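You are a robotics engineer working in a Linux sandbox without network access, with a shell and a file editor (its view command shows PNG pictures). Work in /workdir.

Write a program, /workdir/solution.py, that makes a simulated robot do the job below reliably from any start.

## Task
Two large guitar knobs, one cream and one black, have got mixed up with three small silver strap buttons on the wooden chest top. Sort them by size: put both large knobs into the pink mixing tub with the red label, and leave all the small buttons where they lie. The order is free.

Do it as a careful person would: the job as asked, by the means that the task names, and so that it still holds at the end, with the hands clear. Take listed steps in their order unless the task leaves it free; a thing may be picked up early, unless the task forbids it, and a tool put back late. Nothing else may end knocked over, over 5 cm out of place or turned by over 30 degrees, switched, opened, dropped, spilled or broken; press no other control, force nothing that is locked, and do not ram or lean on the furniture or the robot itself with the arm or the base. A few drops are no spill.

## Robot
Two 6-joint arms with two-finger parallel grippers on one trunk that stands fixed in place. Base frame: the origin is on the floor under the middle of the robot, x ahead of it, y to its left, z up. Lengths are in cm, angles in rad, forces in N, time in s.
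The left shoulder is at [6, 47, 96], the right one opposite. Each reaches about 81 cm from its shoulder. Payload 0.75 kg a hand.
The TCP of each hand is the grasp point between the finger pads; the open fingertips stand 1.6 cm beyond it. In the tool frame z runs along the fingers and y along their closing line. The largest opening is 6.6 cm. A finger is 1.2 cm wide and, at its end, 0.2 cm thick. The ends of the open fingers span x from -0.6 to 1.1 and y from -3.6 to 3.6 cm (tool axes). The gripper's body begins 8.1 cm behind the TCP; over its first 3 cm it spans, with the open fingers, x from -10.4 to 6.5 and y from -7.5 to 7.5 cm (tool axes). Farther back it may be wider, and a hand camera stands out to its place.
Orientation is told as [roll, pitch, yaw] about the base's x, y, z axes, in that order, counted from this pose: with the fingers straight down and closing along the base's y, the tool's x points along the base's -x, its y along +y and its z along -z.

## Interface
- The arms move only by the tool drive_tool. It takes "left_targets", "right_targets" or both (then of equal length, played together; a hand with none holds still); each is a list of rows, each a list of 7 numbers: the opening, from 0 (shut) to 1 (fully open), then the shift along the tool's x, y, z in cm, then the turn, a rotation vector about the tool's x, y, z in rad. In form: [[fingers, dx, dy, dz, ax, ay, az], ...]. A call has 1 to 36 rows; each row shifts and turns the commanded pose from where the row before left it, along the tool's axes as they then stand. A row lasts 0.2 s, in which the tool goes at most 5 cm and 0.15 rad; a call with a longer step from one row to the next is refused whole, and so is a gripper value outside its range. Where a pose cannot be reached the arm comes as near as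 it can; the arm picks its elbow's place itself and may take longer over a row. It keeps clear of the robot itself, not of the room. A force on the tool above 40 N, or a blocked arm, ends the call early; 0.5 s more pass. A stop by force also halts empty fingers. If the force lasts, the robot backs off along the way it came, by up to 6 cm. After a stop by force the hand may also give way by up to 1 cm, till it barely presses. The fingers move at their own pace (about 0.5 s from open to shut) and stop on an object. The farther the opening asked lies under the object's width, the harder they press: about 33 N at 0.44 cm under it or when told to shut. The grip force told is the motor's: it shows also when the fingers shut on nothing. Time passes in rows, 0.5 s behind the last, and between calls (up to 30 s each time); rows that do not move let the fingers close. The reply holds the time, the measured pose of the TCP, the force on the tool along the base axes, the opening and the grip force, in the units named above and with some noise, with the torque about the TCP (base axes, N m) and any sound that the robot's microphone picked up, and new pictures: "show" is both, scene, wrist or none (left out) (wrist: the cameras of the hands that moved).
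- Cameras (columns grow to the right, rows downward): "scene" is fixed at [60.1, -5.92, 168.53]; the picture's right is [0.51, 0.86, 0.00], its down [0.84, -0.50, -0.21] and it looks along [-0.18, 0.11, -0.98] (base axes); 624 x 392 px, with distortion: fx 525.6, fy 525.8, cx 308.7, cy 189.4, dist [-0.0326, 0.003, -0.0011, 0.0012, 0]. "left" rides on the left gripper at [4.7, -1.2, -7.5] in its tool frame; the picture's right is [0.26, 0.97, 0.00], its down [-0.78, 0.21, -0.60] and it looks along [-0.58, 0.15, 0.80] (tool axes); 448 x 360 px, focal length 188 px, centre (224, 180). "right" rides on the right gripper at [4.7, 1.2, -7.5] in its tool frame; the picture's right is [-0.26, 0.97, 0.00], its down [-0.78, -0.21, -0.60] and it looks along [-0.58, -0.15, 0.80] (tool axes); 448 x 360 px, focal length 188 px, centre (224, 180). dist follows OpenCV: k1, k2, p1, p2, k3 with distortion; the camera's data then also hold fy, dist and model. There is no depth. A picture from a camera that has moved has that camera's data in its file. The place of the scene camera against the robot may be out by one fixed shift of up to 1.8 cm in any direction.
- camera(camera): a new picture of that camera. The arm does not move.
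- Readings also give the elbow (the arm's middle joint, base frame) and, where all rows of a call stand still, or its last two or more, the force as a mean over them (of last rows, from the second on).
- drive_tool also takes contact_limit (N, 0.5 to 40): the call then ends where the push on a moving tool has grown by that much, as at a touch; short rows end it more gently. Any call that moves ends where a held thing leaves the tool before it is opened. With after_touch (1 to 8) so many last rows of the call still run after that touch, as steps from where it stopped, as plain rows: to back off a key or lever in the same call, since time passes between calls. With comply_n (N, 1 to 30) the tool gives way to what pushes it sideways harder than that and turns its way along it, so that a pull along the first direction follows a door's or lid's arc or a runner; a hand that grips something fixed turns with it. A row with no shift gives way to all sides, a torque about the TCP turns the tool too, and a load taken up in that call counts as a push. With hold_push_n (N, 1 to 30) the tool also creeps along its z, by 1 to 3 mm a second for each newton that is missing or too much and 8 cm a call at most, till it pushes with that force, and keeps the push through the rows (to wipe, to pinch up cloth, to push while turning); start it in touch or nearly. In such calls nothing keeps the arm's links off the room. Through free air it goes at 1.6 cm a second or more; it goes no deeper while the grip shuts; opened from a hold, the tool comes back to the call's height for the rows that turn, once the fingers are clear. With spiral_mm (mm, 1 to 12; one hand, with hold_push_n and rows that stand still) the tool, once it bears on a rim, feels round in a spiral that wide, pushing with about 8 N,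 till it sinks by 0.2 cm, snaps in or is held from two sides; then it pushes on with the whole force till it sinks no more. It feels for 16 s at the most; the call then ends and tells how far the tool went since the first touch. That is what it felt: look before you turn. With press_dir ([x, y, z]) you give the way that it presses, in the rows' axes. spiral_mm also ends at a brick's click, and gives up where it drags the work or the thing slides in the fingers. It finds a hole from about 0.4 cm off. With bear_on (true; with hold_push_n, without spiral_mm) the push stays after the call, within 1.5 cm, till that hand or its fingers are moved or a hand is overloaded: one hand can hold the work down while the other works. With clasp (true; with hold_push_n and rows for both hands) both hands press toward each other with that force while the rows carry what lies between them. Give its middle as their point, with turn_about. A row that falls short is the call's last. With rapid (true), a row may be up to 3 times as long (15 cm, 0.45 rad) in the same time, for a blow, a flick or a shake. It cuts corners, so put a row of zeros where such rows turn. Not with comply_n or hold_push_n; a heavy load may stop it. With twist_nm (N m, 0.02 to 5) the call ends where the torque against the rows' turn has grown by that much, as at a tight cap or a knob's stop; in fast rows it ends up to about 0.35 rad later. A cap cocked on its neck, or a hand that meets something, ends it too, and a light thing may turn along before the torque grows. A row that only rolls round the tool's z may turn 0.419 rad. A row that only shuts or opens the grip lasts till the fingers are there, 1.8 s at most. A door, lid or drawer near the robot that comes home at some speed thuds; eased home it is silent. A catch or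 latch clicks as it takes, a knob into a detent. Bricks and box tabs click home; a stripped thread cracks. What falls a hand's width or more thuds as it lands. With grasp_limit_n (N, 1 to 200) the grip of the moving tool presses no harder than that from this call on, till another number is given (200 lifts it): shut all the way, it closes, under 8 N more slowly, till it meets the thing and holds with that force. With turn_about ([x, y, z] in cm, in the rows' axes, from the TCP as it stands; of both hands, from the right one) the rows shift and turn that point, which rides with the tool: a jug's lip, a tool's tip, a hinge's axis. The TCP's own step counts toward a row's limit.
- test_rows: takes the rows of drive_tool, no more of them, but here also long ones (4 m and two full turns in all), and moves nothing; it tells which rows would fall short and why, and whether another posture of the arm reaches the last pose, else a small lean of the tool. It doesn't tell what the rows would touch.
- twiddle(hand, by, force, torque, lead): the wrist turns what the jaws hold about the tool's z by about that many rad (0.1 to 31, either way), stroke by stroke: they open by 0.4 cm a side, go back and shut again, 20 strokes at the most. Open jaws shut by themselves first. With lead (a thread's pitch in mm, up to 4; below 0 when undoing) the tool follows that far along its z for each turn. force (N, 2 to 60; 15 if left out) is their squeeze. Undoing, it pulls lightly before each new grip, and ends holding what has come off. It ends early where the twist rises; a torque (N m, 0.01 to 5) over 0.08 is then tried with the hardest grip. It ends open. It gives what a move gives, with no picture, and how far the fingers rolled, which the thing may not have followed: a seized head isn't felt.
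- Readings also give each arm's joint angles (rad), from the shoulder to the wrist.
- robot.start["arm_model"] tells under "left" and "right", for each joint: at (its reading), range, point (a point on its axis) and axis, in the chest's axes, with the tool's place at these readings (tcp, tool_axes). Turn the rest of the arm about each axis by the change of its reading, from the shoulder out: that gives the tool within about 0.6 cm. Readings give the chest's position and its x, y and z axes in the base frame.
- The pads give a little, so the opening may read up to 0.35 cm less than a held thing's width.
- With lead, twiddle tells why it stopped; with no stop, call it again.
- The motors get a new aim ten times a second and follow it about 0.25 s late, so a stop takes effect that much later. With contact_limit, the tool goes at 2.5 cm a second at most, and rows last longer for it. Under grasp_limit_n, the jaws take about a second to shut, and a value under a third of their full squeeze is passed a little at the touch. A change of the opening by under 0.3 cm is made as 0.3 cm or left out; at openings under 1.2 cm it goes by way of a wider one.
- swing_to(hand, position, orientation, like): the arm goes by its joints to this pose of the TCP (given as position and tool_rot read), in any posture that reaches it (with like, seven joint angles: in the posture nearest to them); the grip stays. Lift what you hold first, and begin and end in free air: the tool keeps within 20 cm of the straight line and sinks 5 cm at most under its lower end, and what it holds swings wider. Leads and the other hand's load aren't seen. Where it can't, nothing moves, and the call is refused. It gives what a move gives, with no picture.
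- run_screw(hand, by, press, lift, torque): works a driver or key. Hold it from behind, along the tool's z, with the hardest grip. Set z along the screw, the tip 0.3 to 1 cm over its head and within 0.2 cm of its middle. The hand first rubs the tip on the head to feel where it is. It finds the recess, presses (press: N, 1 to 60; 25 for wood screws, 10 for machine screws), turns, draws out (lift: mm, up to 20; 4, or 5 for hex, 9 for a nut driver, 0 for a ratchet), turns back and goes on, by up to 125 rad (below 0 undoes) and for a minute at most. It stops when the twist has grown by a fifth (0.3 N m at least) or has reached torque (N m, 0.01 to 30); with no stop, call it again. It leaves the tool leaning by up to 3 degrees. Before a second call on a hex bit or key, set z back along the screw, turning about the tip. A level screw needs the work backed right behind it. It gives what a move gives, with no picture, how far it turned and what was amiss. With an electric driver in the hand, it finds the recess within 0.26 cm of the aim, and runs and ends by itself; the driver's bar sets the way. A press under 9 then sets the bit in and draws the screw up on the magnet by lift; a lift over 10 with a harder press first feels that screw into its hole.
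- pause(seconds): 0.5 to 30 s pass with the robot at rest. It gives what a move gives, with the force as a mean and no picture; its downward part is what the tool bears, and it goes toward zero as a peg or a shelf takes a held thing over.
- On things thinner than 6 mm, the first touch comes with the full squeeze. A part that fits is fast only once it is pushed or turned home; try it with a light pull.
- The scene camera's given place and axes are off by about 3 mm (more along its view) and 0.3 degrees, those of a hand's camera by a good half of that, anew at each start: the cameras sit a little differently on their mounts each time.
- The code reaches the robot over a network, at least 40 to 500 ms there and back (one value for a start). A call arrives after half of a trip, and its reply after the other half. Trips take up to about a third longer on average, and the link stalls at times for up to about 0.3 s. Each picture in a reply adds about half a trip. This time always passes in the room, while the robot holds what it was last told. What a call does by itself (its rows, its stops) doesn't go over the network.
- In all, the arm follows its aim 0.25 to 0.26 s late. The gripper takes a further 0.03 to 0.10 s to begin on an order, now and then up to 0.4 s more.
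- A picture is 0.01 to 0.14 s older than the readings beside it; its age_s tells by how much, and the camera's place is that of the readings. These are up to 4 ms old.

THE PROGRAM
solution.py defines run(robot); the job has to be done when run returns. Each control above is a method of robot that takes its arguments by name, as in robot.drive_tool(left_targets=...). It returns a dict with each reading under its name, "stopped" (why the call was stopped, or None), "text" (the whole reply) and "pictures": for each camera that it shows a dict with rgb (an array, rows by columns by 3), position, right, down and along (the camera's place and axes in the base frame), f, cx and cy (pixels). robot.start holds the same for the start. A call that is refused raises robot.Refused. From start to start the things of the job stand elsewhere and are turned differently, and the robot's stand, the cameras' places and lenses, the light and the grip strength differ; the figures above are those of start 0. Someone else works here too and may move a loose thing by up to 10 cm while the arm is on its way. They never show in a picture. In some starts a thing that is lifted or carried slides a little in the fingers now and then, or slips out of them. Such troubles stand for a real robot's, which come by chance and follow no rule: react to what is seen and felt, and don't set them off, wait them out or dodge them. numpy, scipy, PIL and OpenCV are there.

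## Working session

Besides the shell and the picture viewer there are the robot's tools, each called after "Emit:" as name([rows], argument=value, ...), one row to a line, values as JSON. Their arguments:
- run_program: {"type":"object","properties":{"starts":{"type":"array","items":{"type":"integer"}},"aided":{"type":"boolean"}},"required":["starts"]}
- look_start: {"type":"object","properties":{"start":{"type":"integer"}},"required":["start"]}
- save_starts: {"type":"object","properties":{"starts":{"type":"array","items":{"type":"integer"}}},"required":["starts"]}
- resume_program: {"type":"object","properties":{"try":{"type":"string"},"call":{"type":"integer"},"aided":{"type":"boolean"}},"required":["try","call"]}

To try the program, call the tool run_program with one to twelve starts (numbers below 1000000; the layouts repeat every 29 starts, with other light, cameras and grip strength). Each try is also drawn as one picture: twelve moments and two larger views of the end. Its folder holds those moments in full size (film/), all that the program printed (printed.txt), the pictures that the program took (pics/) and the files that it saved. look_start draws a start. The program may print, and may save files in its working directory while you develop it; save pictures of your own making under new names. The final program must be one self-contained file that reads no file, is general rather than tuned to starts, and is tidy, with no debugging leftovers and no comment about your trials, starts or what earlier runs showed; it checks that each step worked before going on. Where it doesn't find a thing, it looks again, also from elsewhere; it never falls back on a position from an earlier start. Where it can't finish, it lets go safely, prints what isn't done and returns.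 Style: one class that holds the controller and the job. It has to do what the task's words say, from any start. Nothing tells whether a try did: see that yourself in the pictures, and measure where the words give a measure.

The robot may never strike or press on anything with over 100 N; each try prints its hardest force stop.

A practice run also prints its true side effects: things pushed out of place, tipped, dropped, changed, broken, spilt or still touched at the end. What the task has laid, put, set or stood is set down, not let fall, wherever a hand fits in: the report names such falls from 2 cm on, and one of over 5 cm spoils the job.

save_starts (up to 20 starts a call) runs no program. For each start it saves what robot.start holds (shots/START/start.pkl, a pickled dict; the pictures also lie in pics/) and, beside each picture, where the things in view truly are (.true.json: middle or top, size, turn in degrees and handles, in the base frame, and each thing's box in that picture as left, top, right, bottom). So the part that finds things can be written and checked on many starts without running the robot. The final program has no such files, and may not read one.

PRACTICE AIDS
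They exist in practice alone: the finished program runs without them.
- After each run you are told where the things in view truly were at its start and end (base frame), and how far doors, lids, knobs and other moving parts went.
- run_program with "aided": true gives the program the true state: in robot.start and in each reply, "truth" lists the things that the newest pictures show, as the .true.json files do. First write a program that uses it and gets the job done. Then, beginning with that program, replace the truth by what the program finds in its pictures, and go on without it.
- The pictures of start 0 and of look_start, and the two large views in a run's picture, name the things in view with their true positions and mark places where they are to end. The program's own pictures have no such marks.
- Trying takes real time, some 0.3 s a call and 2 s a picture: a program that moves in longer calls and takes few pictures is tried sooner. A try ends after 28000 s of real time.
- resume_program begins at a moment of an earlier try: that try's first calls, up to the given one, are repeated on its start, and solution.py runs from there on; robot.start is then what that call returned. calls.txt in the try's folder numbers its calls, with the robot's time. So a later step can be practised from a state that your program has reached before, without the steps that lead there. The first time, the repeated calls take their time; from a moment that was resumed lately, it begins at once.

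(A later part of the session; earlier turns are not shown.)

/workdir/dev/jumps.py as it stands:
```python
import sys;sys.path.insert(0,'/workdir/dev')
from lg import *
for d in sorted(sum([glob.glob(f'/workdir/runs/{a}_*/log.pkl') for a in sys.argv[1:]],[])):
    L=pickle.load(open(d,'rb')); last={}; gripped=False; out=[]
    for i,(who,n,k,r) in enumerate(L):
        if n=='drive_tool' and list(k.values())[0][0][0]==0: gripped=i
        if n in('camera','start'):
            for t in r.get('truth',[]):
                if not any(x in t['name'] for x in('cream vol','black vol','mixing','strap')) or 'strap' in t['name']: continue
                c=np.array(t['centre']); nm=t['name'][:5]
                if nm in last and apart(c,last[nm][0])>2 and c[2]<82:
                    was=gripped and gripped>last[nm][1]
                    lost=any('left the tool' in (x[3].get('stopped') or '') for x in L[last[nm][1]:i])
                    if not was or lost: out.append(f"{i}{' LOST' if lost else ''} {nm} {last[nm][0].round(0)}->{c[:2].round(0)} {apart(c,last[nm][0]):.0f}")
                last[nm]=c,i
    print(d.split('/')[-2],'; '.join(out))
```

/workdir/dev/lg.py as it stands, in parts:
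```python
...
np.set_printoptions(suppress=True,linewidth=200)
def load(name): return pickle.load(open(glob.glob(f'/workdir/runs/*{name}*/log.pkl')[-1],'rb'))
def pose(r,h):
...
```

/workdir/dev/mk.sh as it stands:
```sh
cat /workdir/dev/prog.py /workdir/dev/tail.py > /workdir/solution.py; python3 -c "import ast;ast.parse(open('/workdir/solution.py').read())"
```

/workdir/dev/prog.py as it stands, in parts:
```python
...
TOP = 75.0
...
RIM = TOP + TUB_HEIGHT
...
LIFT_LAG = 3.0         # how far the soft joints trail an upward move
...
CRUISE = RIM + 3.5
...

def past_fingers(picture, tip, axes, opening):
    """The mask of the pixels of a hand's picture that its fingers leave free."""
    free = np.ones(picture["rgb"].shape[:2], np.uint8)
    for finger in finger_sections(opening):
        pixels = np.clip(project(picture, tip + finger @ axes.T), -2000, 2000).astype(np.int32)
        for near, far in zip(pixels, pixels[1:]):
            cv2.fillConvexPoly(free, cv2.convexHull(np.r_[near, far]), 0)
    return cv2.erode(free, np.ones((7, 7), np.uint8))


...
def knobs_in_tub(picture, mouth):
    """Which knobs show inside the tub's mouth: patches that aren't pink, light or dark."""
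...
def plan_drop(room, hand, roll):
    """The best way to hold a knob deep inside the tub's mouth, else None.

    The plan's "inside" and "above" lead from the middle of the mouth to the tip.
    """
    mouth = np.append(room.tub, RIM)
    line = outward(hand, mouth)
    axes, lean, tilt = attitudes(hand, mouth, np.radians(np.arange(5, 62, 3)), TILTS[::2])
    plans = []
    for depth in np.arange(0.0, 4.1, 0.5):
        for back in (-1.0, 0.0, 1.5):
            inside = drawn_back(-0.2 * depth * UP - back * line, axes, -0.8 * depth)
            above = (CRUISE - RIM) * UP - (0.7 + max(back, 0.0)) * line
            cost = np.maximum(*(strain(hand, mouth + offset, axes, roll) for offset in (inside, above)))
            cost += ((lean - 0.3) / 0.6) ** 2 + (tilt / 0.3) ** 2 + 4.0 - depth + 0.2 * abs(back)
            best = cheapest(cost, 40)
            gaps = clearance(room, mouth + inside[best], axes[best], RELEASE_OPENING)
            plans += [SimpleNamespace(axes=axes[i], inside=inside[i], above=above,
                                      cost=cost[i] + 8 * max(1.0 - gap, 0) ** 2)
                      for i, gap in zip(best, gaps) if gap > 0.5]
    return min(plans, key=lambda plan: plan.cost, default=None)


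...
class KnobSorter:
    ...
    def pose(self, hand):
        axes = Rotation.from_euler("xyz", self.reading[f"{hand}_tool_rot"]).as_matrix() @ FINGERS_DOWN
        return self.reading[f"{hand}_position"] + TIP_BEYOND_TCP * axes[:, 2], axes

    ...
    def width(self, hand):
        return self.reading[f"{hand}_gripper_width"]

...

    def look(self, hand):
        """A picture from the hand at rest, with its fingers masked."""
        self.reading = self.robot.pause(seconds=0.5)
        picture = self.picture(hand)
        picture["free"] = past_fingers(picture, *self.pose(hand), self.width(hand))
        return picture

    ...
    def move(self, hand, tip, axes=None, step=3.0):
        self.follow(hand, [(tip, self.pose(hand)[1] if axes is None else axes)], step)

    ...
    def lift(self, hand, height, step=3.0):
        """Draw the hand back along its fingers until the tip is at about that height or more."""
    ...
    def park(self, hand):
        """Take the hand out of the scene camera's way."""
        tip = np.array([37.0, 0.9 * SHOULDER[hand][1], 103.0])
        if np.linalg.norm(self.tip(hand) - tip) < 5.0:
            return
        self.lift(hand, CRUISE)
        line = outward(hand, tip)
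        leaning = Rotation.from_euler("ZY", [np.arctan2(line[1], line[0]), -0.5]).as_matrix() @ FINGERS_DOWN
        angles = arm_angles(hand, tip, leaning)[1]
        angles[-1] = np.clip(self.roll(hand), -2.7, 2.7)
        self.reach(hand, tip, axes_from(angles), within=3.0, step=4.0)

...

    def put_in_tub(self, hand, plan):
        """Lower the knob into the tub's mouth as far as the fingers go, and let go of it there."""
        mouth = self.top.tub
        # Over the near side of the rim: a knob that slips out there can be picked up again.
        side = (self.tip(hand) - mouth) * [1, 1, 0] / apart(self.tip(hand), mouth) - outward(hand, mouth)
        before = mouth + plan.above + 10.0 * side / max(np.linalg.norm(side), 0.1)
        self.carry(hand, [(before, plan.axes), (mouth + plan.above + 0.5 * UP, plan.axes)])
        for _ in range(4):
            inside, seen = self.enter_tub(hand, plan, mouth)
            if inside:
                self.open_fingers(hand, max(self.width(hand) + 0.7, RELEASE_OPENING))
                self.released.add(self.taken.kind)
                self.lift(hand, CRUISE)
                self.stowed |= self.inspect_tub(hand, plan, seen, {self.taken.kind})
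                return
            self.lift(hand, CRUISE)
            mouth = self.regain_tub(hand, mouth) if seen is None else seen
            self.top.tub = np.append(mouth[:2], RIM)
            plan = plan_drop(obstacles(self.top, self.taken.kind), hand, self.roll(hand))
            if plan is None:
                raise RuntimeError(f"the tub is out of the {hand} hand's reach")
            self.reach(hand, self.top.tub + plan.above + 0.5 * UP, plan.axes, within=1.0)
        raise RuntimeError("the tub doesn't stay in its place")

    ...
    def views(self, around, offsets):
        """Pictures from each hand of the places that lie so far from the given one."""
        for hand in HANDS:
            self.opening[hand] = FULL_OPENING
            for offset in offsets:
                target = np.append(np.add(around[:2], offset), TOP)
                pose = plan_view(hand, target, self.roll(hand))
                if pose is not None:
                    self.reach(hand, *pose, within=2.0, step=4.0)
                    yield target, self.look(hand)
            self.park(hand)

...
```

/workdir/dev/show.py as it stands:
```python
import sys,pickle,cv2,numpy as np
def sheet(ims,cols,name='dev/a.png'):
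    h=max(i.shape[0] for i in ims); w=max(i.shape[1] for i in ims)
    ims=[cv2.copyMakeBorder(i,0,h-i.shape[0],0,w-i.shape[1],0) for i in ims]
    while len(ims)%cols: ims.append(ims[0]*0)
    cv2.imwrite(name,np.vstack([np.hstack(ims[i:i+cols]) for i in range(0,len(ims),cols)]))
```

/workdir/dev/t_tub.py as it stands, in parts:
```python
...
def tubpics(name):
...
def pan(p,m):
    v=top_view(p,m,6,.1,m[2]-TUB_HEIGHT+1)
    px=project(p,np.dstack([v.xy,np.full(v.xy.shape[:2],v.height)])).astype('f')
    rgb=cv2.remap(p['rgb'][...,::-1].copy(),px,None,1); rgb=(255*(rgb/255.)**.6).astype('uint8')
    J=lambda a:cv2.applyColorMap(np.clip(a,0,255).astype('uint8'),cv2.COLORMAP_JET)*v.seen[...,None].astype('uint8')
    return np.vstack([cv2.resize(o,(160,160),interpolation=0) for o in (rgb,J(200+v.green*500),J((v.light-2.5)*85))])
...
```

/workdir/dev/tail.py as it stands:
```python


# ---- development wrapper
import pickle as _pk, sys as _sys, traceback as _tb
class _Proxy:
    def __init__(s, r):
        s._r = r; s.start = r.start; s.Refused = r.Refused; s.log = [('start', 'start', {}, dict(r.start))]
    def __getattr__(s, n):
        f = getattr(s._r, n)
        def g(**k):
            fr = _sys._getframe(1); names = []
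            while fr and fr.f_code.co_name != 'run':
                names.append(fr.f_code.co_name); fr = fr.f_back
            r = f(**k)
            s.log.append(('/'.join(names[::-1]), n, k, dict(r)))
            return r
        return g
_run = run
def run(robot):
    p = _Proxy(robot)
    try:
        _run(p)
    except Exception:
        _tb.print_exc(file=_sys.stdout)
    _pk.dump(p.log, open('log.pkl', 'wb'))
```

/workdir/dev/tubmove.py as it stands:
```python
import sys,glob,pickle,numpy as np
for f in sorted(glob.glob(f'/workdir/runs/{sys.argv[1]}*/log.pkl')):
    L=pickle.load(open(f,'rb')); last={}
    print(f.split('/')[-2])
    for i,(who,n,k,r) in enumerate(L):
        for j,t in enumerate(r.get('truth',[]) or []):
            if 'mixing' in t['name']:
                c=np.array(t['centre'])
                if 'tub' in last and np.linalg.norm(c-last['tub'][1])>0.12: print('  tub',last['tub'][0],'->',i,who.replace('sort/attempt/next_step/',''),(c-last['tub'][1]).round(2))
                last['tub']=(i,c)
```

View /workdir/dev/a.png

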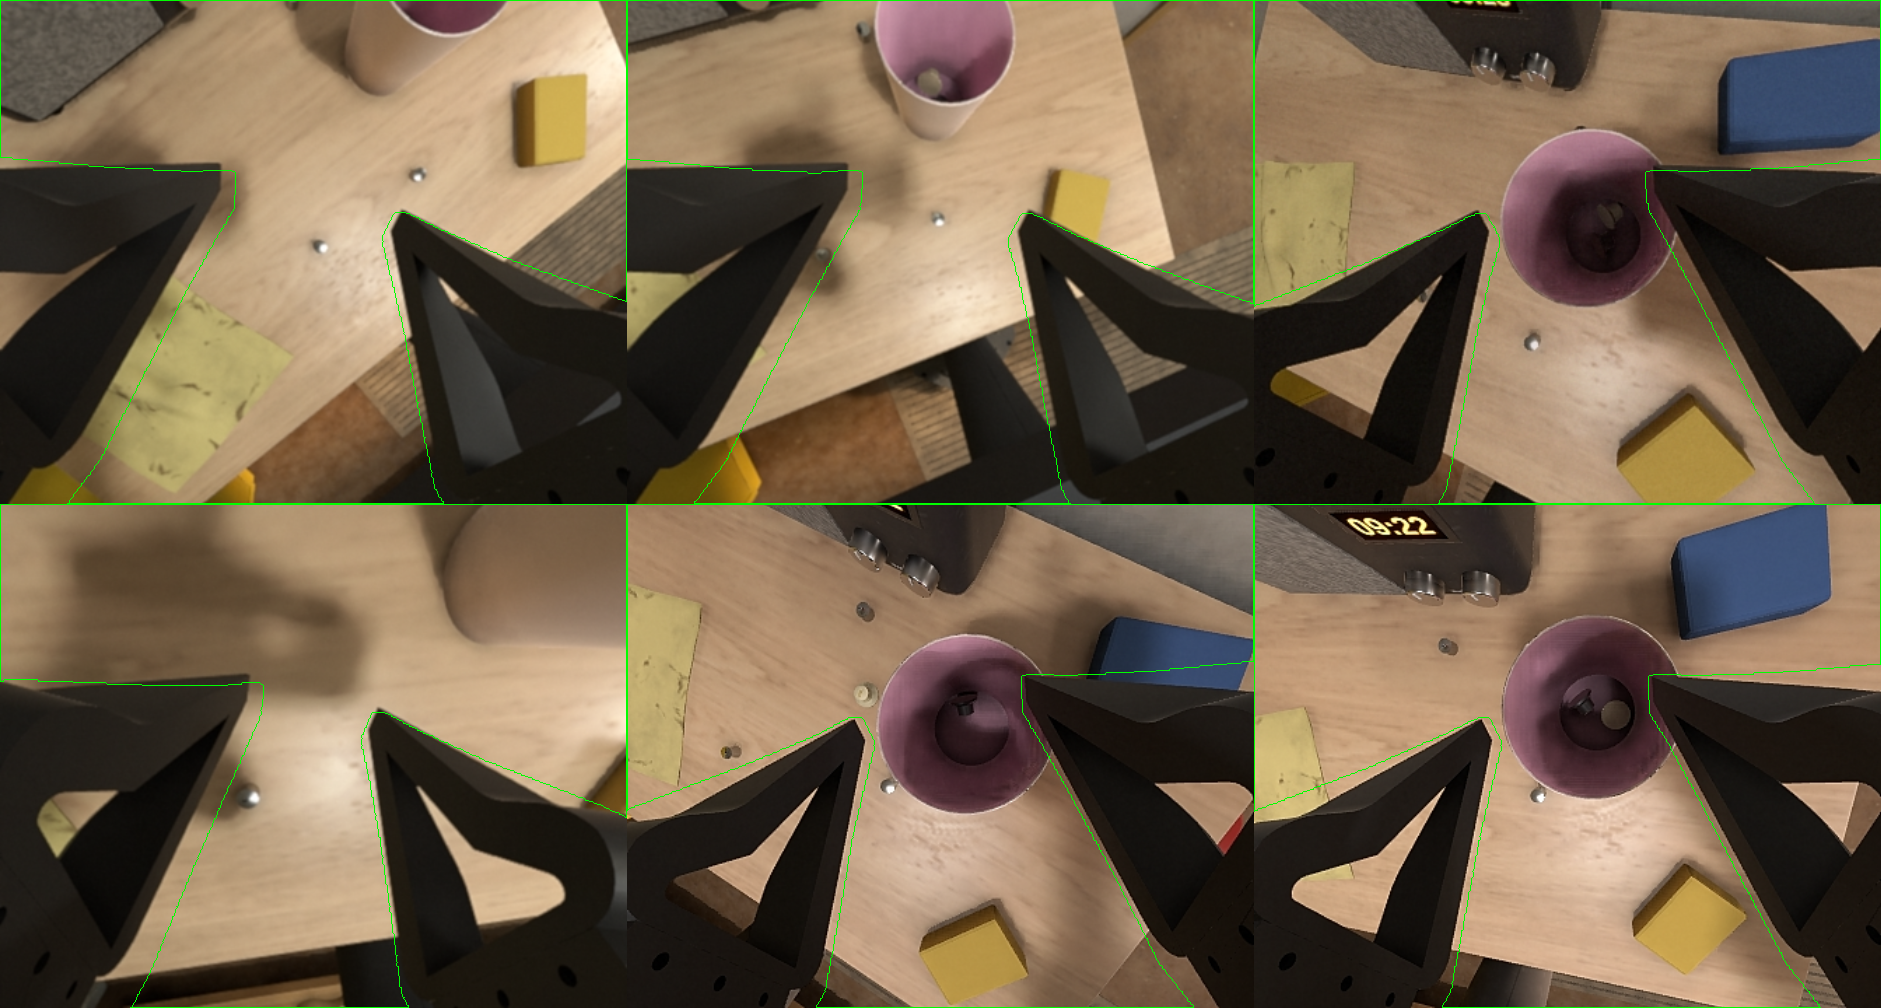

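```bash
cd /workdir; python3 - <<'E'
s=open('dev/prog.py').read()
def rep(a,b):
    global s
    assert s.count(a)==1,(a,s.count(a))
    s=s.replace(a,b)
rep('''def past_fingers(picture, tip, axes, opening):
    """The mask of the pixels of a hand's picture that its fingers leave free."""''','''def past_fingers(picture, tip, axes, opening, margin=3):
    """The mask of the pixels of a hand's picture that its fingers leave free by that margin."""''')
rep("np.ones((7, 7), np.uint8))","np.ones((2 * margin + 1,) * 2, np.uint8))")
rep('''    def look(self, hand):''','''    def look(self, hand, margin=3):''')
rep("*self.pose(hand), self.width(hand))","*self.pose(hand), self.width(hand), margin)")
rep("yield target, self.look(hand)","yield target, self.look(hand, margin=10)")
rep('''cost=cost[i] + 8 * max(1.0 - gap, 0) ** 2)
                      for i, gap in zip(best, gaps) if gap > 0.5]''','''cost=cost[i] + 8 * max(1.4 - gap, 0) ** 2)
                      for i, gap in zip(best, gaps) if gap > 0.7]''')
rep('''    def put_in_tub(self, hand, plan):''','''    def leave_tub(self, hand):
        """Go straight up until the fingers are out of the mouth, and on to the cruising height."""
        tip = self.tip(hand)
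        if tip[2] < RIM + 1.0:
            self.move(hand, np.append(tip[:2], RIM + 1.0 + LIFT_LAG), step=2.0)
        self.lift(hand, CRUISE)

    def put_in_tub(self, hand, plan):''')
rep('''                self.released.add(self.taken.kind)
                self.lift(hand, CRUISE)''','''                self.released.add(self.taken.kind)
                self.leave_tub(hand)''')
rep('''                return
            self.lift(hand, CRUISE)
            mouth''','''                return
            self.leave_tub(hand)
            mouth''')
open('dev/prog.py','w').write(s)
E
cat dev/t_tub.py; sh dev/mk.sh
```

```text
import sys;sys.path.insert(0,'/workdir/dev')
from lg import *
from show import sheet
def tubpics(name):
    L=load(name); out=[]
    for i,(who,n,k,r) in enumerate(L):
        if n=='camera' and ('inspect' in who or 'survey' in who):
            h=k['camera']; p=dict(r['pictures'][h])
            T={t['name'].split()[0]:np.array(t['centre']) for t in r.get('truth',[]) if t['name'] in('cream volume knob','black volume knob','stained mixing tub')}
            if h=='scene': m=tub_in_scene(p)
            else:
                tip,ax=pose(L[i-1][3],h); p['free']=past_fingers(p,tip,ax,L[i-1][3][h+'_gripper_width'])
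                m=find_tub(top_view(p,np.append(tip[:2],RIM),18.,.15,RIM))
            inside={k for k in KNOBS if k in T and 'stained' in T and apart(T[k],T['stained'])<3.5}
            if m is not None: out.append((i,h,p,m,inside))
    return out
def pan(p,m):
    v=top_view(p,m,6,.1,m[2]-TUB_HEIGHT+1)
    px=project(p,np.dstack([v.xy,np.full(v.xy.shape[:2],v.height)])).astype('f')
    rgb=cv2.remap(p['rgb'][...,::-1].copy(),px,None,1); rgb=(255*(rgb/255.)**.6).astype('uint8')
    J=lambda a:cv2.applyColorMap(np.clip(a,0,255).astype('uint8'),cv2.COLORMAP_JET)*v.seen[...,None].astype('uint8')
    return np.vstack([cv2.resize(o,(160,160),interpolation=0) for o in (rgb,J(200+v.green*500),J((v.light-2.5)*85))])
if __name__=='__main__':
    ims=[]
    for a in sys.argv[1:]:
        name,*ids=a.split(':')
        for i,h,p,m,ins in tubpics(name):
            if ids and str(i) not in ids: continue
            im=pan(p,m); cv2.putText(im,f'{i}',(2,14),0,.5,(0,255,0),1); ims.append(im); print(name,i,h,ins,knobs_in_tub(p,m))
    sheet(ims,8,'/workdir/dev/a.png')
```

Emit:
run_program(starts=[0,2,11,12], aided=true)

```text
start 0: the program ran to its end; ended at 164 s after 109 calls; force stops 0; side effects: none; picture: runs/013_start0/film.png
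truly, at the start (base frame, cm): cream volume knob middle [46.2, -0.1, 75.7], turned 93.0 degrees; stained mixing tub middle [57.0, -5.0, 80.8], turned -10.0 degrees; black volume knob middle [56.6, 16.5, 75.7], turned -70.0 degrees; chrome strap button middle [40.7, 17.7, 75.6], turned -30.0 degrees; chrome strap button middle [64.0, 5.9, 75.6], turned 164.0 degrees; chrome strap button middle [41.8, -0.3, 75.6], turned 158.0 degrees; tack cloth middle [47.0, 37.1, 75.2], its own corners [[34.5, 45.4, 75.1], [38.8, 24.2, 75.1], [59.7, 29.1, 75.3], [55.3, 49.6, 75.1]], 95% lying open; yellow sanding sponge middle [42.0, -15.0, 76.3]; red wiping rag middle [75.0, 28.5, 116.3], its own corners [[73.6, 38.5, 106.4], [74.0, 19.3, 106.6], [75.9, 19.4, 106.8], [75.5, 38.2, 107.1]], 8% lying open; shop radio volume knob middle [70.1, 9.8, 80.6], turned to 0.0 degrees (shut 0.0, open 270.0); top template chest drawer middle [49.4, 12.0, 64.7], slid to 0.0 (shut 0.0, open 39.3); shop radio tuning knob middle [70.1, 5.1, 80.6], turned to 0.0 degrees (shut 0.0, open 270.0)
truly, at the end (base frame, cm): cream volume knob middle [57.1, -4.9, 76.1], turned 101.0 degrees; stained mixing tub middle [57.0, -5.0, 80.8], turned -10.0 degrees; black volume knob middle [58.5, -2.8, 76.4], turned -11.0 degrees; chrome strap button middle [40.7, 17.7, 75.6], turned -30.0 degrees; chrome strap button middle [64.0, 5.9, 75.6], turned 164.0 degrees; chrome strap button middle [41.8, -0.3, 75.6], turned 158.0 degrees; tack cloth middle [47.0, 37.1, 75.2], its own corners [[34.5, 45.4, 75.1], [38.8, 24.2, 75.1], [59.7, 29.1, 75.3], [55.3, 49.6, 75.1]], 95% lying open; yellow sanding sponge middle [42.0, -15.0, 76.3]; red wiping rag middle [75.0, 28.5, 116.3], its own corners [[73.6, 38.5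, 106.4], [74.0, 19.3, 106.6], [75.9, 19.4, 106.8], [75.5, 38.2, 107.1]], 8% lying open
truly, parts that move: shop radio volume knob turns from 0 (shut) to 270 (open) degrees: 0 at the start, 0 to 0 on the way, 0 at the end; top template chest drawer slides from 0 (shut) to 393 (open) mm: 0 at the start, 0 to 0 on the way, 0 at the end; shop radio tuning knob turns from 0 (shut) to 270 (open) degrees: 0 at the start, 0 to 0 on the way, 0 at the end; second template chest drawer slides from 0 (shut) to 393 (open) mm: 0 at the start, 0 to 0 on the way, 0 at the end; third template chest drawer slides from 0 (shut) to 393 (open) mm: 0 at the start, 0 to 0 on the way, 0 at the end
r cream True [22.  0.] 0.3  z0.2 [-0.   0.2] w2.41
l black False [20.  0.] 0.1  z-0.2 [0.2  0.49] w2.26
r black True [32.  0.] 0.3  z0.3 [-0.01 -0.01] w2.39
The cream knob is in the tub.
The black knob is in the tub.

start 2: the program ran to its end; ended at 260 s after 166 calls; force stops 0; side effects: none; picture: runs/013_start2/film.png
truly, at the start (base frame, cm): cream volume knob middle [49.2, -0.2, 75.7], turned 127.0 degrees; stained mixing tub middle [54.2, -10.7, 80.8], turned 128.0 degrees; black volume knob middle [55.2, 8.2, 75.7], turned -115.0 degrees; chrome strap button middle [45.2, 17.7, 75.6], turned -130.0 degrees; chrome strap button middle [61.9, 5.0, 75.6], turned -77.0 degrees; chrome strap button middle [34.3, -0.9, 75.6], turned 67.0 degrees; yellow sanding sponge middle [37.0, -20.0, 76.3]; tack cloth middle [42.0, 32.1, 75.2], its own corners [[29.5, 40.4, 75.1], [33.8, 19.2, 75.1], [54.7, 24.1, 75.3], [50.3, 44.6, 75.1]], 95% lying open; red wiping rag middle [70.0, 23.5, 116.3], its own corners [[68.7, 33.5, 106.4], [69.0, 14.3, 106.6], [70.9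, 14.4, 106.8], [70.5, 33.1, 107.1]], 8% lying open
truly, at the end (base frame, cm): cream volume knob middle [53.9, -10.6, 76.1], turned 142.0 degrees; stained mixing tub middle [54.3, -10.7, 80.8], turned 128.0 degrees; black volume knob middle [56.2, -8.8, 76.4], turned 8.0 degrees; chrome strap button middle [45.2, 17.7, 75.6], turned -130.0 degrees; chrome strap button middle [61.9, 5.0, 75.6], turned -77.0 degrees; chrome strap button middle [34.3, -0.9, 75.6], turned 67.0 degrees; tack cloth middle [42.0, 32.1, 75.2], its own corners [[29.5, 40.4, 75.1], [33.8, 19.2, 75.1], [54.7, 24.1, 75.3], [50.3, 44.6, 75.1]], 95% lying open; yellow sanding sponge middle [37.0, -20.0, 76.3]
truly, parts that move: shop radio tuning knob turns from 0 (shut) to 270 (open) degrees: 0 at the start, 0 to 0 on the way, 0 at the end; shop radio volume knob turns from 0 (shut) to 270 (open) degrees: 0 at the start, 0 to 0 on the way, 0 at the end; top template chest drawer slides from 0 (shut) to 393 (open) mm: 0 at the start, 0 to 0 on the way, 0 at the end; second template chest drawer slides from 0 (shut) to 393 (open) mm: 0 at the start, 0 to 0 on the way, 0 at the end; third template chest drawer slides from 0 (shut) to 393 (open) mm: 0 at the start, 0 to 0 on the way, 0 at the end
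r cream True [30.  0.] 0.5  z0.2 [0.09 0.06] w2.41
Setback: stopped in row 5 (right hand): the held thing left the tool; the commanded pose is now the measured one
r cream True [30.  0.] 0.9  z0.1 [0.04 0.12] w2.44
l black False [20.  0.] 0.1  z0.2 [-0.08  0.03] w2.44
Setback: stopped in row 5 (left hand): the held thing left the tool; the commanded pose is now the measured one
l black False [22.  0.] 0.1  z0.2 [-0.08  0.34] w2.44
r black True [22.  0.] 0.1  z0.1 [0.1  0.08] w2.41
The cream knob is in the tub.
The black knob is in the tub.

start 11: the program ran to its end; ended at 236 s after 159 calls; force stops 0; side effects: none; picture: runs/013_start11/film.png
truly, at the start (base frame, cm): cream volume knob middle [52.3, -1.1, 75.7], turned -162.0 degrees; stained mixing tub middle [54.1, -14.6, 80.8], turned 25.0 degrees; black volume knob middle [55.8, 10.9, 75.7], turned -71.0 degrees; chrome strap button middle [44.7, 10.9, 75.6], turned -12.0 degrees; chrome strap button middle [60.0, 5.4, 75.6], turned -113.0 degrees; chrome strap button middle [34.5, 1.2, 75.6], turned -118.0 degrees; yellow sanding sponge middle [37.0, -20.0, 76.3]; tack cloth middle [42.0, 32.1, 75.2], its own corners [[29.5, 40.4, 75.1], [33.8, 19.2, 75.1], [54.7, 24.1, 75.3], [50.3, 44.6, 75.1]], 95% lying open; red wiping rag middle [70.0, 23.5, 116.3], its own corners [[68.6, 33.5, 106.4], [69.0, 14.3, 106.6], [70.9, 14.4, 106.8], [70.5, 33.2, 107.1]], 8% lying open; shop radio volume knob middle [65.1, 4.8, 80.6], turned to 0.0 degrees (shut 0.0, open 270.0); top template chest drawer middle [44.4, 7.0, 64.7], slid to 0.0 (shut 0.0, open 39.3); shop radio tuning knob middle [65.1, 0.1, 80.6], turned to 0.0 degrees (shut 0.0, open 270.0); shop radio middle [70.2, 10.0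, 84.6], turned -90.0 degrees
truly, at the end (base frame, cm): cream volume knob middle [51.9, -14.5, 76.1], turned -155.0 degrees; stained mixing tub middle [54.1, -14.6, 80.8], turned 25.0 degrees; black volume knob middle [55.9, -14.5, 76.1], turned -79.0 degrees; chrome strap button middle [44.7, 10.9, 75.6], turned -12.0 degrees; chrome strap button middle [60.0, 5.4, 75.6], turned -113.0 degrees; chrome strap button middle [34.5, 1.2, 75.6], turned -118.0 degrees; tack cloth middle [42.0, 32.1, 75.2], its own corners [[29.5, 40.4, 75.1], [33.8, 19.2, 75.1], [54.7, 24.1, 75.3], [50.3, 44.6, 75.1]], 95% lying open; yellow sanding sponge middle [37.0, -20.0, 76.3]; red wiping rag middle [70.0, 23.5, 116.3], its own corners [[68.6, 33.5, 106.4], [69.0, 14.3, 106.6], [70.9, 14.4, 106.8], [70.5, 33.2, 107.1]], 8% lying open
truly, parts that move: shop radio volume knob turns from 0 (shut) to 270 (open) degrees: 0 at the start, 0 to 0 on the way, 0 at the end; top template chest drawer slides from 0 (shut) to 393 (open) mm: 0 at the start, 0 to 0 on the way, 0 at the end; shop radio tuning knob turns from 0 (shut) to 270 (open) degrees: 0 at the start, 0 to 0 on the way, 0 at the end; second template chest drawer slides from 0 (shut) to 393 (open) mm: 0 at the start, 0 to 0 on the way, 0 at the end; third template chest drawer slides from 0 (shut) to 393 (open) mm: 0 at the start, 0 to 0 on the way, 0 at the end
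r cream True [32.  0.] 0.8Setback: the right hand doesn't see the cream knob
r cream True [34.  0.] 0.7  z0.3 [-0.02 -0.06] w2.38
l black False [20.  0.] 0.1  z-0.2 [0.01 0.51] w2.38
Setback: stopped in row 1 (left hand): the held thing left the tool; the commanded pose is now the measured one
l black False [20.  0.] 0.1  z0.0 [0.06 0.43] w2.38
r black True [22.  0.] 0.0  z0.2 [-0.06 -0.14] w2.27
The cream knob is in the tub.
The black knob is in the tub.

start 12: the program ran to its end; ended at 287 s after 225 calls; force stops 0; side effects: none; picture: runs/013_start12/film.png
truly, at the start (base frame, cm): cream volume knob middle [53.0, 0.0, 75.7], turned -142.0 degrees; stained mixing tub middle [57.3, -9.8, 80.8], turned 113.0 degrees; black volume knob middle [55.3, 16.6, 75.7], turned -174.0 degrees; chrome strap button middle [47.1, 9.9, 75.6], turned 45.0 degrees; chrome strap button middle [68.5, 1.2, 75.6], turned -133.0 degrees; chrome strap button middle [41.4, 2.2, 75.6], turned 161.0 degrees; yellow sanding sponge middle [42.0, -20.0, 76.3]; tack cloth middle [47.0, 32.1, 75.2], its own corners [[34.5, 40.4, 75.1], [38.8, 19.2, 75.1], [59.7, 24.1, 75.3], [55.3, 44.6, 75.1]], 95% lying open
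truly, at the end (base frame, cm): cream volume knob middle [60.0, -1.9, 76.1], turned -137.0 degrees; stained mixing tub middle [60.1, -2.0, 80.8], turned 111.0 degrees; black volume knob middle [61.4, -3.8, 76.4], turned 147.0 degrees; chrome strap button middle [47.1, 9.9, 75.6], turned 45.0 degrees; chrome strap button middle [68.5, 1.2, 75.6], turned -133.0 degrees; chrome strap button middle [41.4, 2.2, 75.6], turned 161.0 degrees; tack cloth middle [47.0, 32.1, 75.2], its own corners [[34.5, 40.4, 75.1], [38.8, 19.2, 75.1], [59.7, 24.1, 75.3], [55.3, 44.6, 75.1]], 95% lying open; yellow sanding sponge middle [42.0, -20.0, 76.3]
truly, parts that move: shop radio tuning knob turns from 0 (shut) to 270 (open) degrees: 0 at the start, 0 to 0 on the way, 0 at the end; top template chest drawer slides from 0 (shut) to 393 (open) mm: 0 at the start, 0 to 0 on the way, 0 at the end; shop radio volume knob turns from 0 (shut) to 270 (open) degrees: 0 at the start, 0 to 0 on the way, 0 at the end; second template chest drawer slides from 0 (shut) to 393 (open) mm: 0 at the start, 0 to 0 on the way, 0 at the end; third template chest drawer slides from 0 (shut) to 393 (open) mm: 0 at the start, 0 to 0 on the way, 0 at the end
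r cream True [37.  0.] 1.1Setback: the tub isn't where it was
r cream True [37.  0.] 1.4  z0.3 [ 0.02 -0.02] w2.38
l black False [20.  0.] 0.1  z0.1 [0.09 0.3 ] w2.38
r black True [20.  0.] 0.0  z0.1 [-0.02  0.05] w2.35
Setback: stopped in row 5 (right hand): the held thing left the tool; the commanded pose is now the measured one
r black True [17.  0.] 0.1  z0.1 [-0.13 -0.02] w2.2
Setback: stopped in row 5 (right hand): the held thing left the tool; the commanded pose is now the measured one
r black True [20.  0.] 0.2  z-0.2 [ 0.27 -0.12]  z-0.2 [-0.13  0.02] w2.44
Setback: stopped in row 5 (right hand): the held thing left the tool; the commanded pose is now the measured one
r black True [17.  0.] 0.1  z-0.0 [-0.11 -0.27] w2.38
The cream knob is in the tub.
The black knob is in the tub.
```

```bash
cd /workdir; python3 dev/jumps.py 012 013; python3 dev/tubmove.py 013; cat > dev/lifts.py <<'E'
import sys;sys.path.insert(0,'/workdir/dev')
from lg import *
for f in sorted(sum([glob.glob(f'/workdir/runs/{a}_*/log.pkl') for a in sys.argv[1:]],[])):
    L=pickle.load(open(f,'rb'))
    for i,(who,n,k,r) in enumerate(L):
        if who.endswith('pick/bear_down/drive'):
            h='right' if 'right_targets' in k else 'left'
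            out=[]
            for w2,n2,k2,r2 in L[i:i+4]:
                if n2!='drive_tool' or not('pick' in w2 or 'carry' in w2): break
                tip,ax=pose(r2,h)
                kn=[np.array(t['centre']) for t in r2.get('truth',[]) if t['name'] in('cream volume knob','black volume knob')]
                c=min(kn,key=lambda c:np.linalg.norm(c-tip)) if kn else tip*np.nan
                out.append(f"{w2.split('/')[4][:4]}{'/'+w2.split('/')[5][:4]} z{tip[2]-TOP:.1f} w{r2[h+'_gripper_width']} f{r2[h+'_gripper_force']} k{((c-tip)@ax).round(1)}{' LOST' if r2['stopped'] else ''}")
            print(f.split('/')[-2][4:],i,h[0],' | '.join(out))
E
python3 dev/lifts.py 012 013
```

```text
012_start1 
012_start18 41 cream [60. -3. 86.]->[61. -5.] 3
012_start27 14 black [59. 21. 76.]->[52. 16.] 9
012_start3 106 cream [ 62. -14.  85.]->[ 62. -16.] 3
013_start0 108 black [57. -5. 86.]->[58. -3.] 2
013_start11 14 cream [52. -1. 76.]->[49.  6.] 8; 51 cream [ 54. -14.  84.]->[ 52. -14.] 2; 139 black [ 54. -15.  84.]->[ 56. -14.] 2
013_start12 10 stain [ 57. -10.  81.]->[60. -2.] 8; 133 LOST black [45. -6. 76.]->[42. -4.] 3; 205 black [60. -2. 87.]->[61. -4.] 2
013_start2 146 black [ 54. -11.  84.]->[56. -9.] 3
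013_start0
013_start11
013_start12
  tub 7 -> 8 move_knob/pick/approach/reach/move/follow/drive [2.2 6.1 0. ]
  tub 8 -> 9 move_knob/pick/approach/sight_knob/look [0.6 1.8 0. ]
013_start2
  tub 140 -> 141 move_knob/put_in_tub/open_fingers/drive [0.1 0.1 0. ]
start1 21 r pick/bear z0.1 w2.39 f8.8 k[-0.3 -0.4 -0.9] | pick/lift z3.7 w2.4 f6.6 k[-0.3 -0.4 -0.9] | put_/carr z17.4 w2.4 f6.3 k[-0.2 -0.2 -0.7]
start1 55 r pick/bear z-0.1 w2.26 f8.6 k[ 0.7 -0.6 -0.5] | pick/lift z1.5 w0.0 f0.0 k[ 1.8 -0.7  2.1] LOST
start1 78 r pick/bear z-0.1 w2.3 f8.9 k[ 0.8 -0.2 -0.4] | pick/lift z3.5 w2.14 f5.1 k[ 1.1 -0.1 -0.3] | put_/carr z17.2 w2.14 f5.5 k[ 0.9 -0.1 -0.2]
start18 21 r pick/bear z-0.7 w2.35 f8.6 k[ 0.5 -0.6 -1.4] | pick/lift z3.2 w2.35 f6.7 k[ 0.5 -0.6 -1.4] | put_/carr z18.2 w2.35 f6.6 k[ 0.3 -0.3 -1.4]
start18 64 l pick/bear z0.2 w2.28 f9.5 k[-0.4  0.2 -0.8] | pick/lift z3.2 w2.28 f6.5 k[-0.4  0.2 -0.8] | set_/carr z4.7 w2.28 f6.8 k[-0.3  0.3 -0.8]
start18 93 r pick/bear z-0.7 w2.3 f9.2 k[ 0.1 -0.9 -1.5] | pick/lift z3.5 w2.32 f6.8 k[ 0.  -0.9 -1.5] | put_/carr z17.7 w2.3 f6.8 k[-0.  -0.3 -1.5]
start27 34 l pick/bear z0.6 w2.44 f8.5 k[-0.1  0.2 -0.3] | pick/lift z3.8 w2.44 f7.0 k[-0.2  0.1 -0.3] | set_/carr z5.5 w2.44 f6.6 k[-0.2  0.  -0.2]
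start27 62 r pick/bear z0.4 w2.39 f9.7 k[-0.5  0.3 -0.7] | pick/lift z3.4 w2.39 f6.6 k[-0.5  0.3 -0.6] | put_/carr z17.6 w2.39 f7.3 k[-0.3  0.3 -0.5]
start27 109 l pick/bear z0.5 w2.3 f9.2 k[-0.1  0.6 -0.5] | pick/lift z3.2 w2.25 f4.6 k[-0.3  0.6 -0.4] | set_/carr z4.8 w2.25 f4.6 k[-0.1  0.5 -0.4]
start27 138 r pick/bear z0.4 w2.35 f8.4 k[-0.6  0.3 -0.7] | pick/lift z3.3 w2.31 f5.2 k[-0.7  0.3 -0.8] | put_/carr z17.7 w2.31 f6.0 k[-0.6  0.2 -0.6]
start3 20 l pick/bear z0.3 w2.24 f7.7 k[-0.2  0.4 -0.7] | pick/lift z3.1 w2.24 f6.6 k[-0.1  0.4 -0.6] | set_/carr z4.6 w2.24 f6.7 k[-0.2  0.4 -0.6]
start3 49 r pick/bear z0.1 w2.38 f9.1 k[-0.2  0.2 -0.8] | pick/lift z3.6 w2.4 f6.2 k[-0.2  0.2 -0.8] | put_/carr z17.5 w2.39 f6.4 k[-0.1  0.2 -0.9]
start3 89 r pick/bear z0.6 w2.27 f8.8 k[ 0.1  0.3 -0.2] | pick/lift z2.8 w2.21 f3.0 k[ 0.1  0.3 -0. ] | put_/carr z17.8 w2.21 f3.6 k[ 0.1  0.1 -0.2]
start0 20 r pick/bear z0.2 w2.41 f7.9 k[ 0.3  0.2 -0.5] | pick/lift z3.4 w2.41 f7.4 k[ 0.2  0.2 -0.5] | put_/carr z17.8 w2.38 f4.9 k[ 0.3  0.2 -0.4]
start0 63 l pick/bear z-0.3 w2.26 f9.2 k[ 0.3 -0.3 -0.9] | pick/lift z3.5 w2.24 f6.0 k[ 0.4 -0.3 -0.9] | set_/carr z4.6 w2.24 f5.7 k[ 0.3 -0.3 -1. ]
start0 92 r pick/bear z0.3 w2.39 f9.2 k[ 0.2  0.3 -0.5] | pick/lift z3.3 w2.39 f7.4 k[ 0.2  0.2 -0.4] | put_/carr z17.8 w2.3 f3.8 k[ 0.2  0.2 -0.3]
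start11 34 r pick/bear z0.2 w2.38 f8.7 k[-0.2  0.8 -0.8] | pick/lift z3.4 w2.38 f5.9 k[-0.3  0.8 -0.8] | put_/carr z17.4 w2.31 f3.9 k[-0.2  0.2 -0.7]
start11 70 l pick/bear z-0.3 w2.38 f8.4 k[-0.2 -0.5 -1.1] | pick/lift z3.1 w2.42 f6.3 k[-0.1 -0.3 -1.1] | set_/carr z3.2 w0.0 f9.2 k[-1.3 -1.3  2.2] LOST
start11 93 l pick/bear z-0.0 w2.38 f8.6 k[-0.3 -0.7 -1. ] | pick/lift z3.5 w2.38 f6.2 k[-0.4 -0.5 -0.9] | set_/carr z4.3 w2.34 f4.6 k[-0.6 -0.6 -0.9]
start11 122 r pick/bear z0.1 w2.27 f8.4 k[-0.4  0.6 -0.9] | pick/lift z3.5 w2.27 f6.0 k[-0.4  0.5 -0.9] | put_/carr z17.4 w2.06 f3.5 k[-0.5  0.2 -0.7]
start12 31 r pick/bear z0.2 w2.38 f9.0 k[ 0.1  0.3 -0.7] | pick/lift z3.3 w2.38 f5.8 k[ 0.1  0.4 -0.6] | put_/carr z18.0 w2.38 f6.2 k[ 0.1  0.3 -0.6]
start12 78 l pick/bear z0.1 w2.38 f9.9 k[-0.2 -0.  -0.8] | pick/lift z3.5 w2.41 f6.4 k[-0.2  0.  -0.9] | set_/carr z6.5 w2.41 f6.7 k[-0.4 -0.3 -0.7]
start12 106 r pick/bear z0.1 w2.35 f9.6 k[-0.2  0.1 -0.9] | pick/lift z3.9 w0.0 f0.2 k[-1.4  0.7  2.6] LOST
start12 128 r pick/bear z0.0 w2.2 f8.3 k[-0.2  0.3 -1. ] | pick/lift z4.0 w0.0 f0.0 k[-2.1 -2.1  2.8] LOST
start12 163 r pick/bear z-0.2 w2.44 f9.9 k[ 0. -0. -1.] | pick/lift z3.7 w0.0 f12.0 k[-0.8  0.2  2.9] LOST
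start12 185 r pick/bear z-0.1 w2.38 f9.5 k[-0.1  0.  -0.9] | pick/lift z3.7 w2.41 f6.3 k[-0.2  0.  -0.9] | put_/carr z17.6 w2.38 f6.5 k[-0.2  0.1 -0.8]
start2 20 r pick/bear z0.1 w2.41 f8.4 k[ 0.2 -0.1 -0.7] | pick/lift z3.5 w0.0 f21.8 k[ 0.2 -0.1  3.3] LOST
start2 42 r pick/bear z0.1 w2.44 f7.8 k[ 0.1 -0.1 -0.7] | pick/lift z3.4 w2.41 f5.7 k[ 0.1 -0.1 -0.6] | put_/carr z17.7 w2.41 f5.7 k[ 0.1 -0.1 -0.6]
start2 78 l pick/bear z0.2 w2.44 f9.0 k[-0.2 -0.1 -0.7] | pick/lift z3.4 w0.52 f0.0 k[-1.2 -0.2  2.4] LOST
start2 100 l pick/bear z0.2 w2.44 f7.7 k[-0.1  0.1 -0.7] | pick/lift z3.3 w2.48 f6.6 k[-0.2  0.  -0.8] | set_/carr z4.4 w2.48 f7.2 k[-0.2  0.  -0.8]
start2 129 r pick/bear z0.1 w2.41 f8.8 k[ 0.1 -0.1 -0.7] | pick/lift z3.3 w2.44 f6.2 k[ 0.1 -0.1 -0.7] | put_/carr z17.8 w2.44 f6.6 k[ 0.1 -0.  -0.7]
```

```bash
cd /workdir; python3 dev/t_tub.py 012_start3 012_start1/ 012_start18 012_start27 013_start0 013_start2 013_start11 013_start12 2>&1 | sed 's/set()/-/g; s/[{}'"'"']//g' | grep -v " - -$"
```

```text
012_start3 66 right black -
012_start3 69 right black -
012_start3 71 scene black -
012_start3 106 right black, cream cream
012_start3 108 scene black, cream cream
Traceback (most recent call last):
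  File "/workdir/dev/t_tub.py", line 27, in <module>
    for i,h,p,m,ins in tubpics(name):
                       ~~~~~~~^^^^^^
  File "/workdir/dev/t_tub.py", line 5, in tubpics
    L=load(name); out=[]
  File "/workdir/dev/lg.py", line 5, in load
    def load(name): return pickle.load(open(glob.glob(f/workdir/runs/*name*/log.pkl)[-1],rb))
                                            ~~~~~~~~~~~~~~~~~~~~~~~~~~~~~~~~~~~~~~~~~~~~^^^^
IndexError: list index out of range
```

```bash
cd /workdir; python3 - <<'E'
s=open('dev/lg.py').read()
s=s.replace("def load(name): return pickle.load(open(glob.glob(f'/workdir/runs/*{name}*/log.pkl')[-1],'rb'))","def load(name): return pickle.load(open(sorted(glob.glob(f'/workdir/runs/*{name}/log.pkl'))[-1],'rb'))")
open('dev/lg.py','w').write(s)
s=open('dev/t_tub.py').read()
s=s[:s.index("if __name__")]+'''if __name__=='__main__':
    ims=[]
    for a in sys.argv[1:]:
        name,*ids=a.split(':')
        for i,h,p,m,ins in tubpics(name):
            if ids and str(i) not in ids: continue
            if 'black' not in ins and not ids: continue
            im=pan(p,m); cv2.putText(im,f'{name[9:]}:{i}',(2,14),0,.5,(0,255,0),1); ims.append(im); print(name,i,h[0],''.join(sorted(k[0] for k in ins)),''.join(sorted(k[0] for k in knobs_in_tub(p,m))),end='; ')
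    sheet(ims[:36],12,'/workdir/dev/a.png')
'''
open('dev/t_tub.py','w').write(s)
E
python3 dev/t_tub.py 012_start3 012_start1 012_start18:121:125:127 012_start27 013_start0 013_start2 013_start11 013_start12
```

```text
012_start3 66 r b ; 012_start3 69 r b ; 012_start3 71 s b ; 012_start3 106 r bc c; 012_start3 108 s bc c; 012_start1 94 r bc c; 012_start1 97 r bc c; 012_start1 99 s bc c; 012_start18 121 r bc c; 012_start18 125 r bc c; 012_start18 127 s bc c; 012_start27 87 r b ; 012_start27 90 r b c; 012_start27 92 s b ; 012_start27 121 s b ; 012_start27 161 r bc c; 012_start27 163 s bc c; 013_start0 108 r bc bc; 013_start2 146 r bc c; 013_start2 149 r bc c; 013_start2 151 s bc c; 013_start11 139 r bc c; 013_start11 142 r bc c; 013_start11 144 s bc c; 013_start12 205 r bc c; 013_start12 208 r bc c; 013_start12 210 s bc c; 
```

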